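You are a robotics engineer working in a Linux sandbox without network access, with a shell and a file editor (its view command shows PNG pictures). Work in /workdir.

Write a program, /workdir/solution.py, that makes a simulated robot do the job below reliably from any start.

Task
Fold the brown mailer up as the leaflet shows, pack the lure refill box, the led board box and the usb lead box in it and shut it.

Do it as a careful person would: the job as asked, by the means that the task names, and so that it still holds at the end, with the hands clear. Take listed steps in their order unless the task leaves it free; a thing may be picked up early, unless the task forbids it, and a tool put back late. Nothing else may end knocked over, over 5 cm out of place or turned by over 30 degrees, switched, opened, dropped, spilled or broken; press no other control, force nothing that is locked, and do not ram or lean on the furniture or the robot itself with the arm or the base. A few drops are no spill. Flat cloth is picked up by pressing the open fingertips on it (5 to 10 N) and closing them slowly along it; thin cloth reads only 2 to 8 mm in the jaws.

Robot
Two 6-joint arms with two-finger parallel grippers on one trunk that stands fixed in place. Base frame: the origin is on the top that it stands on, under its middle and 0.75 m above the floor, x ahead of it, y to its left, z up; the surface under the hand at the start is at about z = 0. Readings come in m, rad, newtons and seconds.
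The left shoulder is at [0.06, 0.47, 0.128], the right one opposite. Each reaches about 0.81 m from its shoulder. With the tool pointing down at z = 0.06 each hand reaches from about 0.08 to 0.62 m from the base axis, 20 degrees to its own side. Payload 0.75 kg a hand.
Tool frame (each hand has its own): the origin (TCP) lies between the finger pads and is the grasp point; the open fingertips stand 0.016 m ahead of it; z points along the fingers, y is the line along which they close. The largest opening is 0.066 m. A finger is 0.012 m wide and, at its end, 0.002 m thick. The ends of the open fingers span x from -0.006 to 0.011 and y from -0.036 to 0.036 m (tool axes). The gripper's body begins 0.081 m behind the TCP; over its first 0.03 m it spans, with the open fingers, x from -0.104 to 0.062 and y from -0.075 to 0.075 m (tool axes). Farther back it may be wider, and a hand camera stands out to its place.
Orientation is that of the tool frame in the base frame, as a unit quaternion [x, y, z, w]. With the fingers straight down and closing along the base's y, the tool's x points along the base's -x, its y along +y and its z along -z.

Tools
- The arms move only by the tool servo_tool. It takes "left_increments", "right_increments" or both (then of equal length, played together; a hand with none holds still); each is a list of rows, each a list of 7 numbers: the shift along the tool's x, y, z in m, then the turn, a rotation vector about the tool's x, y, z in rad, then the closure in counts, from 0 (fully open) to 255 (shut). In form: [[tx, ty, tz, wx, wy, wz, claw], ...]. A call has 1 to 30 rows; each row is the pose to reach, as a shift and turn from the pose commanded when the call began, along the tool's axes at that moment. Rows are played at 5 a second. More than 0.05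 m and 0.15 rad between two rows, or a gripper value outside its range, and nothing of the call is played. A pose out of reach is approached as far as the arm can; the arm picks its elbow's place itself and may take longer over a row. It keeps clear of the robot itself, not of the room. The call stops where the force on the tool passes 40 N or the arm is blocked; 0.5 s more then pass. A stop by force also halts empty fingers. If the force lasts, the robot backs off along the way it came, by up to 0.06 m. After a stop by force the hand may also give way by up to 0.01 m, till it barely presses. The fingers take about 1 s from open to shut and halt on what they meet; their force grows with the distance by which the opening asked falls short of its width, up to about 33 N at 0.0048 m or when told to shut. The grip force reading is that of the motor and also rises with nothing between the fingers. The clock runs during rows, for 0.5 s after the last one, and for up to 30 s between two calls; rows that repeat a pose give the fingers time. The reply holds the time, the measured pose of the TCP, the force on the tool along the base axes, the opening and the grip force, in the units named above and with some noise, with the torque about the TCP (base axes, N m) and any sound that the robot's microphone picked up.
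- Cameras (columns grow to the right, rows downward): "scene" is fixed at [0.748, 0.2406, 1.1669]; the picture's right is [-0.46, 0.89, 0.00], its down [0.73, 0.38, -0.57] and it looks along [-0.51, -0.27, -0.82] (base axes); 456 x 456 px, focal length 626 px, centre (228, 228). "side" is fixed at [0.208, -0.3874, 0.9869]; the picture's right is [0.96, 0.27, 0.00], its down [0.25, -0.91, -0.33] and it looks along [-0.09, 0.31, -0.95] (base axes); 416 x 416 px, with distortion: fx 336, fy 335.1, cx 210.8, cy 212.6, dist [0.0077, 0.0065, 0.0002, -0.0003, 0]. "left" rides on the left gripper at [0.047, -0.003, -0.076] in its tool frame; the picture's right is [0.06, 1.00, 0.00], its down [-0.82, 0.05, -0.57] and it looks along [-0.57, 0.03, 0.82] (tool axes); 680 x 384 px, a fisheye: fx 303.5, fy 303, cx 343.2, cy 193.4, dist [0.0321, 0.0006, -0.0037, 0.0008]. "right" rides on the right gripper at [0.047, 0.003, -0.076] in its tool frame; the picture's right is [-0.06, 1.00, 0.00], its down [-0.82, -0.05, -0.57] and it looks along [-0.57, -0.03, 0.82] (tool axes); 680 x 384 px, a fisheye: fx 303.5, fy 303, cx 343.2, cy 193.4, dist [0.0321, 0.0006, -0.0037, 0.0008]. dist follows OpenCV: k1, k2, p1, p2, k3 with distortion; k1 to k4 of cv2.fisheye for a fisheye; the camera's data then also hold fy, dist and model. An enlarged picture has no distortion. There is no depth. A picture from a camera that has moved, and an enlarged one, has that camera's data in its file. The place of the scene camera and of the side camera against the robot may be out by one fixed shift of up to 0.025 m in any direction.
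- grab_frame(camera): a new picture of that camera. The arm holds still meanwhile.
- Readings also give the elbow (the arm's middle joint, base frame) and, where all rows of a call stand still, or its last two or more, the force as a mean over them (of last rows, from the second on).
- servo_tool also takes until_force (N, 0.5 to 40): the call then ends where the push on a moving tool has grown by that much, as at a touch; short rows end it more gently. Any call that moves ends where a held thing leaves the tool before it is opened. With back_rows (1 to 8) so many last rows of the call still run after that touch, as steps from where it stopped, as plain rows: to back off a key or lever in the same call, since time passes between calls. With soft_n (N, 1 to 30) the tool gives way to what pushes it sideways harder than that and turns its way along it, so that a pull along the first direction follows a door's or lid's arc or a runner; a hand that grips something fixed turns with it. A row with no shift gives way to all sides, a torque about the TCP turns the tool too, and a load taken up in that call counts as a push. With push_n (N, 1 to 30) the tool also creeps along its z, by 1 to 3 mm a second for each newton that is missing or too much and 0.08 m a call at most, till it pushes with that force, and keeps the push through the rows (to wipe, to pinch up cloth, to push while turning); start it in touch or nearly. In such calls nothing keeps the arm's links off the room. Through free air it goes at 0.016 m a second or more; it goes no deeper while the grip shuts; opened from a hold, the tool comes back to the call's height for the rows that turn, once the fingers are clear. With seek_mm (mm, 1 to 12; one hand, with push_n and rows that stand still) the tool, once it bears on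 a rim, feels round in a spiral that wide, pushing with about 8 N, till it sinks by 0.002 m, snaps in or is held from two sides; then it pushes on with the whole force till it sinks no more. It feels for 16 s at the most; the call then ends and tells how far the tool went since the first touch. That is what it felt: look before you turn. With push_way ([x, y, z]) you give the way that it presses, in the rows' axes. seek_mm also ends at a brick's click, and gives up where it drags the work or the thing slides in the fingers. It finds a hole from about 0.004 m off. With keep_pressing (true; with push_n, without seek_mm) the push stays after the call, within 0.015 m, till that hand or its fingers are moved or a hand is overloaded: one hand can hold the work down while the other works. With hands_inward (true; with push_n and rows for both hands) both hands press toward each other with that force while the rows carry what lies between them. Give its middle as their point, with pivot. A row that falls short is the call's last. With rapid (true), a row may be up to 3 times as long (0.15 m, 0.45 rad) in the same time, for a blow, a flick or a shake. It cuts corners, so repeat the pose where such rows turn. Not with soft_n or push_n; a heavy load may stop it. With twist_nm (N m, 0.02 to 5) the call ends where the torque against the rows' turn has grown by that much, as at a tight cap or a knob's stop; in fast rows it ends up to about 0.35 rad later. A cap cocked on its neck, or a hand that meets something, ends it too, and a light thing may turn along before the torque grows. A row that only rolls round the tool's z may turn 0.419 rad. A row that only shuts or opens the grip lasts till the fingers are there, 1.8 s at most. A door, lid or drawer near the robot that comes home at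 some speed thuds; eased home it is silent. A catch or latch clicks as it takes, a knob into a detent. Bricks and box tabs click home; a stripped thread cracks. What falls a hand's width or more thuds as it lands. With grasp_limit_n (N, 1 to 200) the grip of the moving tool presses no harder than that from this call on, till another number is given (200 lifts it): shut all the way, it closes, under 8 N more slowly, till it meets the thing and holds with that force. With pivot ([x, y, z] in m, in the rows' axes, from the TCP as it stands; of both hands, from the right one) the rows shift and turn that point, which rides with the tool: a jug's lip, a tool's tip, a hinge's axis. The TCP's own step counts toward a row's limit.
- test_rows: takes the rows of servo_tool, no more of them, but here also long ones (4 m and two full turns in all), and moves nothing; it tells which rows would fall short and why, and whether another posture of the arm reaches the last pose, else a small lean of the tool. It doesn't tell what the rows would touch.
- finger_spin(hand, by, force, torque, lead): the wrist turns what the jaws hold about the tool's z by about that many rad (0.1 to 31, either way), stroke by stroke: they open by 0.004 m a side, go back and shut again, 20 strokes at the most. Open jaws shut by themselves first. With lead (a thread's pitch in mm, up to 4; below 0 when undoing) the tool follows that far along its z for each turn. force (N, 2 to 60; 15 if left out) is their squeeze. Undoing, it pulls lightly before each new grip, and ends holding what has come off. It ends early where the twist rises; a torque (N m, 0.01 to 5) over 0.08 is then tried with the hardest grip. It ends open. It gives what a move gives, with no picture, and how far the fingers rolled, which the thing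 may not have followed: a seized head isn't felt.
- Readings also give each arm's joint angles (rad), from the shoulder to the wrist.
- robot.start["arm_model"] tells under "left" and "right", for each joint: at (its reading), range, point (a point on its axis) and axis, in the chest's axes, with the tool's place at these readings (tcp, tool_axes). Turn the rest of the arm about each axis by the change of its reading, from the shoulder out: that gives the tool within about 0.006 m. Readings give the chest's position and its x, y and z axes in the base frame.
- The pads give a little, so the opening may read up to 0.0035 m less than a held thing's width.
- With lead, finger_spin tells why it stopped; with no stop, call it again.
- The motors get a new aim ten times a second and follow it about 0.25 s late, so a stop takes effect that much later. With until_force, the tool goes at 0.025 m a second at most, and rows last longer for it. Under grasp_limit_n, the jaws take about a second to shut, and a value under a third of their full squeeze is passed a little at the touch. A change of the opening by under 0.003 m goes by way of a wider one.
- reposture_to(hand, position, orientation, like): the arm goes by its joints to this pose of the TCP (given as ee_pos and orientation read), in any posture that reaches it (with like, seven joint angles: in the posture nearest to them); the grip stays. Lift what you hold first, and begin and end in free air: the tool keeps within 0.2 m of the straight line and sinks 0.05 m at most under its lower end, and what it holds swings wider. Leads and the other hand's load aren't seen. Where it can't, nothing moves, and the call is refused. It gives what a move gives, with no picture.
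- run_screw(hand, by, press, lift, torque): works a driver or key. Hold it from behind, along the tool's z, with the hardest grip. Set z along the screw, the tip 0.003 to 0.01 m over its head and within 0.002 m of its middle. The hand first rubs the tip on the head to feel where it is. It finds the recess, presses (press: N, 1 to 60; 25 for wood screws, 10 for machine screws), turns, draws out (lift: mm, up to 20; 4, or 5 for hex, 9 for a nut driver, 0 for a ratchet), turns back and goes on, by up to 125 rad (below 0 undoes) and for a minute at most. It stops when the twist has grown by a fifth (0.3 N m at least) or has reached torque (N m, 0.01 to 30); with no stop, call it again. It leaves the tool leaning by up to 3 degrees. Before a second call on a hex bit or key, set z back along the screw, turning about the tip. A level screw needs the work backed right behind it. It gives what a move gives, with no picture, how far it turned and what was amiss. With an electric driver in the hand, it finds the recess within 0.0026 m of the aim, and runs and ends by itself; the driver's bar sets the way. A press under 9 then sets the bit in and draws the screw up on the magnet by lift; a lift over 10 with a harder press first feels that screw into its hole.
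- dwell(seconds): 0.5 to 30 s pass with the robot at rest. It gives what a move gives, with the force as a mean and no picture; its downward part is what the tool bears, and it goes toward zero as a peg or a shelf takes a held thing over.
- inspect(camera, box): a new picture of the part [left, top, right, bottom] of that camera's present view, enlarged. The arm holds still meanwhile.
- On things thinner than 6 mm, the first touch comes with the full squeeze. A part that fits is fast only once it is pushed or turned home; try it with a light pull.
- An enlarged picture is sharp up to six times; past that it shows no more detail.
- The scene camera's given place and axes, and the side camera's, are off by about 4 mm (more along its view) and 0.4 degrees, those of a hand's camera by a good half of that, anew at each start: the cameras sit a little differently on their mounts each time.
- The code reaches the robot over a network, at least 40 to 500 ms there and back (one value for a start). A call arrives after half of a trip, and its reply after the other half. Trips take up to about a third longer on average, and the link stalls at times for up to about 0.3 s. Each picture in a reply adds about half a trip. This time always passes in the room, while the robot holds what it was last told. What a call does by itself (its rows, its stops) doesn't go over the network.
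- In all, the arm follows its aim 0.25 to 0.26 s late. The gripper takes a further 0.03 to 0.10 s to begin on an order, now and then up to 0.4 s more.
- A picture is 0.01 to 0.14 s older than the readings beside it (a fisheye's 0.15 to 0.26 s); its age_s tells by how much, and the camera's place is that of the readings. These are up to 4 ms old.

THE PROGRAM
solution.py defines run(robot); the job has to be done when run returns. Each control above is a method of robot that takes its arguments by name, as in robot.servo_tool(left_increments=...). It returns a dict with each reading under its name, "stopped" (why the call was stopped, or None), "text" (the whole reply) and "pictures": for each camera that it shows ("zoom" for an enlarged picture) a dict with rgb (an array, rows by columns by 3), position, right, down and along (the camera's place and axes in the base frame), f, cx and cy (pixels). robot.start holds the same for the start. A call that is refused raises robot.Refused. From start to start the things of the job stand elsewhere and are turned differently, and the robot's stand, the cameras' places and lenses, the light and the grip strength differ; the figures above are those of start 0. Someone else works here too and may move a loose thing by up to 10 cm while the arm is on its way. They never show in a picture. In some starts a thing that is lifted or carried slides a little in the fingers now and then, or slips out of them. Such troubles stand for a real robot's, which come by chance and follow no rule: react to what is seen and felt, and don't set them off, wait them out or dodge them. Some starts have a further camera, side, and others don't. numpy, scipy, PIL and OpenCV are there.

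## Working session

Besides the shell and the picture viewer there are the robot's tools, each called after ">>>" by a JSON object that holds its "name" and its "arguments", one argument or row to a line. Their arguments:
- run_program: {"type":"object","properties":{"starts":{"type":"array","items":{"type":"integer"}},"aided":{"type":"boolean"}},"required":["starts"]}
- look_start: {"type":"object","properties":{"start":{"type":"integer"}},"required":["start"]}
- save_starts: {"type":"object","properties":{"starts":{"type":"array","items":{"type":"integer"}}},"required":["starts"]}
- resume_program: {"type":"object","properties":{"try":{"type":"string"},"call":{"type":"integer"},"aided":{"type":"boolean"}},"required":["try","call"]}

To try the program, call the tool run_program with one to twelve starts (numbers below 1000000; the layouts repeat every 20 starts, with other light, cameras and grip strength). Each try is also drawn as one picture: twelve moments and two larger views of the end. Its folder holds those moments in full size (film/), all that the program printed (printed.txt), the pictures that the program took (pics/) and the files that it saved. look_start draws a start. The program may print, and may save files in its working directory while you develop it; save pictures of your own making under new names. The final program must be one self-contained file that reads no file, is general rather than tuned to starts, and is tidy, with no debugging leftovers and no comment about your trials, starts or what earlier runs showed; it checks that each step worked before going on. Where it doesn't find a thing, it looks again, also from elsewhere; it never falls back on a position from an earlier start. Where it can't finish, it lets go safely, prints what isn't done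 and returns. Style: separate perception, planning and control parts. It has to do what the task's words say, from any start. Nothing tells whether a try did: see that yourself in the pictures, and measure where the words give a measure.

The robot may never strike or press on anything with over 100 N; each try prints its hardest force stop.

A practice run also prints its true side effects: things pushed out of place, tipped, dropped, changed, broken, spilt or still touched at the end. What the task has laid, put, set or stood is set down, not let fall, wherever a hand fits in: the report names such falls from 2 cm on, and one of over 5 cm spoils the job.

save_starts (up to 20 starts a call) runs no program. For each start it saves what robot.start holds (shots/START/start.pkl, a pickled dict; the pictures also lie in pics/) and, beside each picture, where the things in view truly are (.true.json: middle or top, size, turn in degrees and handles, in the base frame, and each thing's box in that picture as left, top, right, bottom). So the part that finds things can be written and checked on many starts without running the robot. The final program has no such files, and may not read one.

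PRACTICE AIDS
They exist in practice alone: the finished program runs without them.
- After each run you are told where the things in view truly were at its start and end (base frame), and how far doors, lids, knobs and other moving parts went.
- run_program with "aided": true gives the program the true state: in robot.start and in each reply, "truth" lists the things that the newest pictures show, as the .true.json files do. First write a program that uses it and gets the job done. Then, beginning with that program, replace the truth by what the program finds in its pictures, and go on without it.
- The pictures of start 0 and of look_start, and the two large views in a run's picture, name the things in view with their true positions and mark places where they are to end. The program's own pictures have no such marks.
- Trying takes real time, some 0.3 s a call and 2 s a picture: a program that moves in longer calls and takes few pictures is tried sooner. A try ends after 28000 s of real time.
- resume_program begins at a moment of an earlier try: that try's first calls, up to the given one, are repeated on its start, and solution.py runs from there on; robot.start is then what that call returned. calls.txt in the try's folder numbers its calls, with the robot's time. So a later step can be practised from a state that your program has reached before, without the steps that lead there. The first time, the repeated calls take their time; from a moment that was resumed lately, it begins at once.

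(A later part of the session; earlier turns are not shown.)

```bash
cd /workdir && ls -la . src my runs | head -120 && wc -l src/*.py
```

```text
.:
total 136
drwxr-xr-x  9 agent agent 4096 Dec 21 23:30 .
drwxr-xr-x 22 root  root  4096 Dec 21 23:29 ..
drwxr-xr-x  2 agent agent 4096 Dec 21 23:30 __pycache__
-rw-r--r--  1 agent agent 7540 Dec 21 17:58 ctl.py
-rw-r--r--  1 agent agent 1631 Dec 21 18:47 dev.py
-rw-r--r--  1 agent agent  255 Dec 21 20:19 ed.py
-rw-r--r--  1 agent agent 5507 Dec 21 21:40 exp.py
-rw-r--r--  1 agent agent 4122 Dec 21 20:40 harness.py
-rw-r--r--  1 agent agent  943 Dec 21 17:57 id1.py
-rw-r--r--  1 agent agent 8280 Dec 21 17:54 lib.py
drwxr-xr-x  2 agent agent 4096 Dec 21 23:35 my
-rwxr-xr-x  1 agent agent  403 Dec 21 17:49 o
-rw-r--r--  1 agent agent  654 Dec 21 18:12 ortho.py
drwxr-xr-x  2 agent agent 4096 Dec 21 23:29 pics
drwxr-xr-x 34 agent agent 4096 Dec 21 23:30 runs
drwxr-xr-x 22 agent agent 4096 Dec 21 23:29 shots
-rw-r--r--  1 agent agent 1744 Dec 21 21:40 solution.py
drwxr-xr-x  2 agent agent 4096 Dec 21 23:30 src
drwxr-xr-x  3 agent agent 4096 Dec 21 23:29 start0
-rw-r--r--  1 agent agent  853 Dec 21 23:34 t1.py
-rw-r--r--  1 agent agent 2467 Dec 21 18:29 t2.py
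-rw-r--r--  1 agent agent  632 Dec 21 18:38 t3.py
-rw-r--r--  1 agent agent  316 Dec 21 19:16 t4.py
-rw-r--r--  1 agent agent 2835 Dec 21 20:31 t5.py
-rw-r--r--  1 agent agent  679 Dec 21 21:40 t6.py
-rw-r--r--  1 agent agent  852 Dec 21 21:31 t7.py
-rw-r--r--  1 agent agent  332 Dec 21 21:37 t8.py
-rw-r--r--  1 agent agent  957 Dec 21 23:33 t9.py

my:
total 26268
drwxr-xr-x 2 agent agent    4096 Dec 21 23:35 .
drwxr-xr-x 9 agent agent    4096 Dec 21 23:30 ..
-rw-r--r-- 1 agent agent 2271034 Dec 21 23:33 a.png
-rw-r--r-- 1 agent agent    1225 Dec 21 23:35 a.txt
-rw-r--r-- 1 agent agent  799620 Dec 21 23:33 b.png
-rw-r--r-- 1 agent agent    1238 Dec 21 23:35 b.txt
-rw-r--r-- 1 agent agent   64430 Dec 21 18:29 cal016.pkl
-rw-r--r-- 1 agent agent 3075055 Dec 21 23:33 g.png
-rw-r--r-- 1 agent agent 4234967 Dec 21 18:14 g2.png
-rw-r--r-- 1 agent agent 3110200 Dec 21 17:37 leaf.png
-rw-r--r-- 1 agent agent 3021268 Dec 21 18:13 ortho.png
-rw-r--r-- 1 agent agent    3362 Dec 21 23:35 rooms0.pkl
-rw-r--r-- 1 agent agent    3362 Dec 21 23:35 rooms1.pkl
-rw-r--r-- 1 agent agent 4082156 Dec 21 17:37 sc_a.png
-rw-r--r-- 1 agent agent 2587873 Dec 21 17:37 sc_b.png
-rw-r--r-- 1 agent agent 3610931 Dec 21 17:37 sd_a.png

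runs:
total 136
drwxr-xr-x 34 agent agent 4096 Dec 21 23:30 .
drwxr-xr-x  9 agent agent 4096 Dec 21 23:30 ..
drwxr-xr-x  2 agent agent 4096 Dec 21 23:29 002_start9
drwxr-xr-x  2 agent agent 4096 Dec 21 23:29 003_start9
drwxr-xr-x  2 agent agent 4096 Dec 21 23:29 004_start9
drwxr-xr-x  2 agent agent 4096 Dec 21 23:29 005_start9
drwxr-xr-x  2 agent agent 4096 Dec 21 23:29 006_start8
drwxr-xr-x  2 agent agent 4096 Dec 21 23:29 007_start8
drwxr-xr-x  2 agent agent 4096 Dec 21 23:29 008_start8
drwxr-xr-x  2 agent agent 4096 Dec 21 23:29 009_start8
drwxr-xr-x  2 agent agent 4096 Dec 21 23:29 010_start2
drwxr-xr-x  2 agent agent 4096 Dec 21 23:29 010_start8
drwxr-xr-x  3 agent agent 4096 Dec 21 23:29 011_start8
drwxr-xr-x  3 agent agent 4096 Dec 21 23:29 012_start8
drwxr-xr-x  3 agent agent 4096 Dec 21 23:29 013_start8
drwxr-xr-x  3 agent agent 4096 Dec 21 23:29 014_start15
drwxr-xr-x  3 agent agent 4096 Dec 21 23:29 015_start8
drwxr-xr-x  3 agent agent 4096 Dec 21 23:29 016_start8
drwxr-xr-x  3 agent agent 4096 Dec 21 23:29 017_start8
drwxr-xr-x  3 agent agent 4096 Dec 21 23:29 018_start28
drwxr-xr-x  3 agent agent 4096 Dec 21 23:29 018_start48
drwxr-xr-x  3 agent agent 4096 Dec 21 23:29 018_start8
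drwxr-xr-x  3 agent agent 4096 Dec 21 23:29 019_start8
drwxr-xr-x  3 agent agent 4096 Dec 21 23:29 020_start8
drwxr-xr-x  3 agent agent 4096 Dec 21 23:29 021_start8
drwxr-xr-x  3 agent agent 4096 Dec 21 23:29 022_start8
drwxr-xr-x  2 agent agent 4096 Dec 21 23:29 023_start8
drwxr-xr-x  3 agent agent 4096 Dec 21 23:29 024_start8
drwxr-xr-x  3 agent agent 4096 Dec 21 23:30 025_start8
drwxr-xr-x  2 agent agent 4096 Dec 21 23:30 026_start8
drwxr-xr-x  3 agent agent 4096 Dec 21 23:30 027_start8
drwxr-xr-x  2 agent agent 4096 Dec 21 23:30 028_start8
drwxr-xr-x  2 agent agent 4096 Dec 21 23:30 029_start8
drwxr-xr-x  2 agent agent 4096 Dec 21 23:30 030_start8

src:
total 112
drwxr-xr-x 2 agent agent  4096 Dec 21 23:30 .
drwxr-xr-x 9 agent agent  4096 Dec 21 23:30 ..
-rw-r--r-- 1 agent agent  2961 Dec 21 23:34 a_geometry.py
-rw-r--r-- 1 agent agent  3326 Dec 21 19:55 b_mailer.py
-rw-r--r-- 1 agent agent  8042 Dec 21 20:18 c_robot.py
-rw-r--r-- 1 agent agent 26966 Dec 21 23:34 d_vision.py
-rw-r--r-- 1 agent agent  9802 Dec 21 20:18 e_planning.py
-rw-r--r-- 1 agent agent 18624 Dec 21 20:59 e_strokes.py
-rw-r--r-- 1 agent agent  4735 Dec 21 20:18 e_tslides.py
-rw-r--r-- 1 agent agent  6388 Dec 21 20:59 f_control.py
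-rw-r--r-- 1 agent agent 11726 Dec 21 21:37 g_job.py
  116 src/a_geometry.py
   82 src/b_mailer.py
  173 src/c_robot.py
  500 src/d_vision.py
  190 src/e_planning.py
  357 src/e_strokes.py
   76 src/e_tslides.py
  140 src/f_control.py
  248 src/g_job.py
 1882 total
```

```bash
cd /workdir && cat src/a_geometry.py src/b_mailer.py src/c_robot.py
```

```text
"""Fold a roll-end mailer from its flat blank, pack three small boxes in it and shut it.

Lengths are in millimetres and angles in radians, unless a name or call says degrees.
Poses are 4 x 4 matrices in the robot's base frame.
"""
import functools
import heapq
import itertools
from collections import namedtuple

import cv2
import numpy as np
from scipy import ndimage, optimize, sparse
from scipy.sparse import csgraph
from scipy.spatial.distance import cdist
from scipy.spatial.transform import Rotation

# ======================================================================================
# Geometry
# ======================================================================================

X, Y, Z = np.eye(3)
rad = np.radians


def vec(*values):
    return np.array(values, float)


def unit(v):
    v = np.asarray(v, float)
    return v / (np.linalg.norm(v, axis=-1, keepdims=True) + 1e-12)


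def scaled(factors, vectors):
    return np.asarray(factors)[..., None] * vectors


def ramp(values, zero, one):
    return np.clip((values - zero) / (one - zero), 0, 1)


def wrap(angle):
    return (angle + np.pi) % (2 * np.pi) - np.pi


def turn(rotvec):
    """Rotation matrix of a rotation vector."""
    return cv2.Rodrigues(np.asarray(rotvec, float))[0]


def rotvec(R):
    return Rotation.from_matrix(R[:3, :3]).as_rotvec()


def pose(R=np.eye(3), p=(0, 0, 0)):
    T = np.eye(4)
    T[:3, :3] = R
    T[:3, 3] = p
    return T


def planar(x, y, yaw):
    return pose(turn(Z * yaw), (x, y, 0))


def heading(T):
    return np.arctan2(T[1, 0], T[0, 0])


def inverse(T):
    return pose(T[:3, :3].T, -T[:3, :3].T @ T[:3, 3])


def apply(T, points):
    return np.asarray(points, float) @ T[:3, :3].T + T[:3, 3]


def about(point, axis, angle):
    """The motion that turns space about a line."""
    R = turn(np.asarray(axis) * angle)
    return pose(R, point - R @ point)


def nudged(T, step):
    """T shifted by step[:3] and turned about its own origin by step[3:], in base axes."""
    return pose(turn(step[3:]) @ T[:3, :3], T[:3, 3] + step[:3])


def blend(A, B, share):
    return nudged(A, share * difference(A, B))


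def difference(A, B):
    return np.concatenate([B[:3, 3] - A[:3, 3], rotvec(B[:3, :3] @ A[:3, :3].T)])


def axes(z, y):
    """Orientation with this z axis and its y axis as near to y as can be."""
    z = unit(z)
    y = unit(y - z * (y @ z))
    return np.column_stack([np.cross(y, z), y, z])


class Polygon:
    """A convex figure in the plane."""

    def __init__(self, points):
        self.outline = cv2.convexHull(np.array(points, np.float32))[:, 0].astype(float)
        sides = unit(np.roll(self.outline, -1, 0) - self.outline)
        self.normals = np.column_stack([sides[:, 1], -sides[:, 0]])
        self.offsets = np.sum(self.normals * self.outline, 1)

    def beyond(self, xy):
        """How far points lie outside it (negative inside)."""
        return (xy @ self.normals.T - self.offsets).max(-1)


# ======================================================================================
# The mailer: a tree of stiff panels joined by creases
# ======================================================================================
# Mailer frame: origin under the middle of the floor, x to the right, y toward the lid.

CARD = 3.0
FRONT_Y, BACK_Y, LID_Y, TUCK_Y, TUCK_END = -56.5, 56.5, 119.5, 229.1, 285.4
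OUTER_X, TOP_X, INNER_X, INNER_END = 93.3, 156.5, 163.2, 223.7
EAR_X, EAR_END, WING_X, WING_END = 90.0, 142.0, 82.0, 135.8
WALL = 63.0


class Panel(Polygon):
    """A convex piece of card, given where it lies in the flat blank."""

    def __init__(self, parent, hinge, outward, outline):
        super().__init__(outline)
        self.parent = parent
        self.hinge = vec(*hinge, CARD / 2)
        self.outward = vec(*outward, 0)
        self.axis = np.cross(self.outward, Z)
        self.length = np.max((self.outline - hinge) @ outward)


def make_panels():
    def both_x(half):
        return half + [(-x, y) for x, y in half[::-1]]

    def both_y(half):
        return half + [(x, -y) for x, y in half[::-1]]

    panels = {
        "floor": Panel(None, (0, 0), (0, 1), both_x([(OUTER_X, FRONT_Y), (OUTER_X, BACK_Y)])),
        "front": Panel("floor", (0, FRONT_Y), (0, -1), both_x([(EAR_X, FRONT_Y), (EAR_X, FRONT_Y - WALL)])),
        "back": Panel("floor", (0, BACK_Y), (0, 1), both_x([(EAR_X, BACK_Y), (EAR_X, LID_Y)])),
        "lid": Panel("back", (0, LID_Y), (0, 1), both_x([(WING_X, LID_Y), (WING_X, TUCK_Y)])),
        "tuck": Panel("lid", (0, TUCK_Y), (0, 1), both_x(
            [(77.2, TUCK_Y), (77.2, 263.5), (75.5, 272), (70.7, 279), (63.5, 283.7), (55, TUCK_END)])),
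    }
    ear = [(EAR_X, 60.3), (138, 60.3), (EAR_END, 64), (EAR_END, 101.5), (117.5, 115.5), (EAR_X, 117.3)]
    wing = [(WING_X, 122), (90, 123), (98, 126.5), (109, 134), (118, 143), (127, 154), (WING_END, 168),
            (WING_END, 203), (WING_X, 221.5)]
    for s in (-1, 1):
        def add(name, parent, x, outline):
            panels[name, s] = Panel(parent, (s * x, 0), (s, 0), [(s * u, v) for u, v in outline])

        add("front ear", "front", EAR_X, [(x, -y) for x, y in ear])
        add("back ear", "back", EAR_X, ear)
        add("wing", "lid", WING_X, wing)
        add("outer", "floor", OUTER_X, both_y([(OUTER_X, 57.5), (TOP_X, 57.5)]))
        add("top", ("outer", s), TOP_X, both_y([(TOP_X, 53.7), (INNER_X, 53.7)]))
        add("inner", ("top", s), INNER_X, both_y([(INNER_X, 53.7), (INNER_END, 50.7)]))
    return panels


PANELS = make_panels()
NAMES = list(PANELS)
CREASES = NAMES[1:]


class Mailer:
    """Where the mailer stands and how far each crease is folded."""

    def __init__(self, place, folds=None):
        self.place = place
        self.folds = dict(folds or dict.fromkeys(CREASES, 0.0))

    def folded(self, changes):
        return Mailer(self.place, {**self.folds, **changes})

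    def moved(self, place):
        return Mailer(place, self.folds)

    def frames(self):
        """For each panel, the motion from the flat blank to where it is now."""
        frames = {"floor": self.place}
        for name in CREASES:
            panel = PANELS[name]
            frames[name] = frames[panel.parent] @ about(panel.hinge, panel.axis, self.folds[name])
        return frames


# ======================================================================================
# The robot: kinematics and shape
# ======================================================================================

SHOULDERS = {"left": vec(60, 470, 128), "right": vec(60, -470, 128)}
OTHER = {"left": "right", "right": "left"}
UPPER_ARM, FOREARM, HAND, CROOK = 305.9, 300.0, 199.7, 0.1974
JOINT_LOW = vec(-2.2, -1.3, 0.38, -2.75, 0.22, -2.85)
JOINT_HIGH = vec(2.2, 1.17, 2.85, 2.75, 2.1, 2.85)
OPEN, TIP, TIP_X = 66.0, 16.0, 1.7
CAMERA_AT, CAMERA_LOOKS = vec(47, 0, -76), vec(-0.57, 0, 0.82)


def spin(axis, angles):
    """A stack of rotations about the y (1) or z (2) axis."""
    i, j = (axis + 1) % 3, (axis + 2) % 3
    R = np.zeros(np.shape(angles) + (3, 3))
    R[..., axis, axis] = 1
    R[..., i, i] = R[..., j, j] = np.cos(angles)
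    R[..., j, i] = np.sin(angles)
    R[..., i, j] = -R[..., j, i]
    return R


def stack_poses(R, p):
    T = np.zeros(np.broadcast_shapes(R.shape[:-2], p.shape[:-1]) + (4, 4))
    T[..., :3, :3], T[..., :3, 3], T[..., 3, 3] = R, p, 1
    return T


def links(q):
    """Tool pose, elbow, wrist and joint axes in the shoulder's frame, for any stack of joint angles."""
    q = np.moveaxis(np.asarray(q), -1, 0)
    waist = spin(2, q[0])
    elbow = UPPER_ARM * (waist @ spin(1, q[1] + CROOK))[..., 2]
    fore = waist @ spin(1, q[1] + q[2])
    wrist = elbow + FOREARM * fore[..., 2]
    rolled = fore @ spin(2, q[3])
    R = rolled @ spin(1, q[4]) @ spin(2, q[5])
    hinges = [waist[..., 2], waist[..., 1], waist[..., 1], fore[..., 2], rolled[..., 1], R[..., 2]]
    return stack_poses(R, wrist + HAND * R[..., 2]), elbow, wrist, hinges


def solve_joints(T):
    """Joint angles for tool poses in the shoulder's frame; too far a pose gives a straight elbow."""
    w = T[..., :3, 3] - HAND * T[..., :3, 2]
    out = np.hypot(w[..., 0], w[..., 1])
    bend = np.arccos(np.clip((out ** 2 + w[..., 2] ** 2 - UPPER_ARM ** 2 - FOREARM ** 2)
                             / (2 * UPPER_ARM * FOREARM), -1, 1))
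    lean = np.arctan2(out, w[..., 2]) - np.arctan2(FOREARM * np.sin(bend), UPPER_ARM + FOREARM * np.cos(bend))
    waist = np.arctan2(w[..., 1], w[..., 0])
    Q = np.swapaxes(spin(2, waist) @ spin(1, lean + bend), -1, -2) @ T[..., :3, :3]
    return np.stack([waist, lean - CROOK, bend + CROOK, np.arctan2(Q[..., 1, 2], Q[..., 0, 2]),
                     np.arccos(np.clip(Q[..., 2, 2], -1, 1)), np.arctan2(Q[..., 2, 1], -Q[..., 2, 0])], -1)


def joint_room(q):
    """How far the joint that is nearest to the end of its working range is from it."""
    return np.minimum(q - JOINT_LOW, JOINT_HIGH - q).min(-1)


class Chain:
    """One arm as it truly is: errors of the joints' zeros, of its base and of its camera's mount."""

    SPREAD = vec(.02, .015, .015, .08, .04, .05, 5, 5, 3, .007, .007, .002, 2.5, 2.5, 2.5, .005, .005, .005)

    def __init__(self, side, errors=np.zeros(18)):
        self.side, self.errors = side, errors
        self.zeros = errors[:6]
        self.nominal = pose(p=SHOULDERS[side])
        self.base = nudged(self.nominal, errors[6:12])

    def tool(self, q):
        return self.base @ links(q)[0]

    def joints(self, T):
        return solve_joints(inverse(self.base) @ T)

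    def camera(self, read_q, read_pose):
        """The true pose of the hand's camera, from the joints and camera pose as they were read."""
        mount = inverse(self.nominal @ links(read_q)[0]) @ read_pose
        return self.tool(read_q + self.zeros) @ nudged(mount, self.errors[12:])

    def spheres(self, q):
        """Centres of the balls that cover upper arm and forearm; their radii are ARM_RADII."""
        _, elbow, wrist, _ = links(q)
        shares = np.linspace(0.2, 1, 7)[:, None]
        elbow, wrist = elbow[..., None, :], wrist[..., None, :]
        return apply(self.base, np.concatenate([shares * elbow, elbow + shares * (wrist - elbow)], -2))


ARM_RADII = vec(55, 50, 45, 45, 55, 65, 65, 50, 45, 45, 45, 45, 45, 45)


class Frustum:
    """A convex piece of the hand between two rectangles (x from, x to, y from, y to, depth behind the tips)."""

    def __init__(self, near, far):
        ends = [[(x, y, TIP - s) for x, y in ((x0, y0), (x1, y0), (x1, y1), (x0, y1))] for x0, x1, y0, y1, s in (near, far)]
        a, b = np.array(ends, float)
        self.corners = np.vstack([a, b])
        flanks = np.cross(b - a, np.roll(a, -1, 0) - a)
        self.normals = np.vstack([unit(flanks), Z, -Z])
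        self.offsets = np.sum(self.normals * np.vstack([a, a[0], b[0]]), 1)
        rims = np.vstack([a, (a + np.roll(a, -1, 0)) / 2]), np.vstack([b, (b + np.roll(b, -1, 0)) / 2])
        self.skin = np.vstack([rims[0] + share * (rims[1] - rims[0]) for share in (0, 0.5, 1)])


FINGERS = [Frustum(*[(x0, x1, *sorted((0, s * y)), depth) for x0, x1, y, depth in ends])
           for s in (-1, 1) for ends in (((-4.3, 7.7, 2.3, 0), (-28, 30, 25, 60)), ((-28, 30, 25, 60), (-26, 26, 36, 97)))]
FINGER_SIDES = vec(-1, -1, 1, 1)
PALM = [Frustum((-24, 24, -75, 75, 95), (-28, 28, -60, 60, 140)),
        Frustum((-30, 30, -38, 38, 140), (-30, 30, -38, 38, 215)),
        Frustum((28, 64, -18, 18, 78), (20, 64, -18, 18, 125)),
        Frustum((-108, -55, -25, 25, 102), (-116, -28, -25, 25, 160))]
PIECES = FINGERS + PALM
PIECE_SLIDES = np.concatenate([FINGER_SIDES / 2, np.zeros(len(PALM))])[:, None] * Y
PIECE_NORMALS = np.array([piece.normals for piece in PIECES])
PIECE_OFFSETS = np.array([piece.offsets for piece in PIECES])
PIECE_CORNERS = np.array([piece.corners for piece in PIECES])
PIECE_SKINS = np.array([piece.skin for piece in PIECES])


POLE_LOW, POLE_HIGH, POLE_RADIUS, FOOT_RADIUS = vec(0, 0, 95), vec(-240, 0, 800), 20.0, 47.0
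BASE_RADIUS, PLATE_RADIUS = 72.0, 108.0


def piece_offsets(opening):
    return PIECE_OFFSETS + opening * np.sum(PIECE_NORMALS * PIECE_SLIDES[:, None], -1)


def hand_skin(T, opening):
    """Points on the hand's surface, by piece, for any stack of tool poses."""
    local = PIECE_SKINS + np.asarray(opening)[..., None, None, None] * PIECE_SLIDES[:, None]
    return local @ np.swapaxes(T[..., None, :3, :3], -1, -2) + T[..., None, None, :3, 3]


def hand_lows(T, opening):
    """The height of the lowest corner of each piece of the hand, for a row of tool poses."""
    return ((PIECE_CORNERS + opening * PIECE_SLIDES[:, None]) @ T[:, 2, :3].T).min(1).T + T[:, 2, 3:]


def hand_distances(T, opening, points):
    """For each piece of the hand and each point, about how far they are apart (negative inside)."""
    normals = PIECE_NORMALS @ T[:3, :3].T
    offsets = (piece_offsets(opening) + normals @ T[:3, 3]).astype(np.float32)
    heights = normals.reshape(-1, 3).astype(np.float32) @ points.T.astype(np.float32)
    return (heights.reshape(*offsets.shape, -1) - offsets[..., None]).max(1)


class Body:
    """An arm in a row of postures."""

    def __init__(self, chain, q, openings):
        self.tools, self.balls = chain.tool(q), chain.spheres(q)
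        self.openings = np.broadcast_to(openings, len(q))
        self.skins = hand_skin(self.tools, self.openings).reshape(len(q), -1, 3)

    def gaps(self, other):
        """For each posture, the gap to the other arm in its only one."""
        skin, balls = other.skins[0], other.balls[0]
        gaps = np.minimum.reduce([
            (cdist(self.balls.reshape(-1, 3), balls) - ARM_RADII).min(1).reshape(self.balls.shape[:2]) - ARM_RADII,
            cdist(self.balls.reshape(-1, 3), skin[::3]).min(1).reshape(self.balls.shape[:2]) - ARM_RADII]).min(1)
        coarse = self.skins[:, ::3]
        gaps = np.minimum(gaps, (cdist(coarse.reshape(-1, 3), balls) - ARM_RADII).reshape(len(gaps), -1).min(1))
        near = np.linalg.norm((self.tools - other.tools) @ vec(0, 0, -90, 1), axis=1) < 330
        for i in np.flatnonzero(near):
            gaps[i] = min(gaps[i], hand_distances(self.tools[i], self.openings[i], skin).min(),
                          hand_distances(other.tools[0], other.openings[0], self.skins[i]).min())
        return gaps
```

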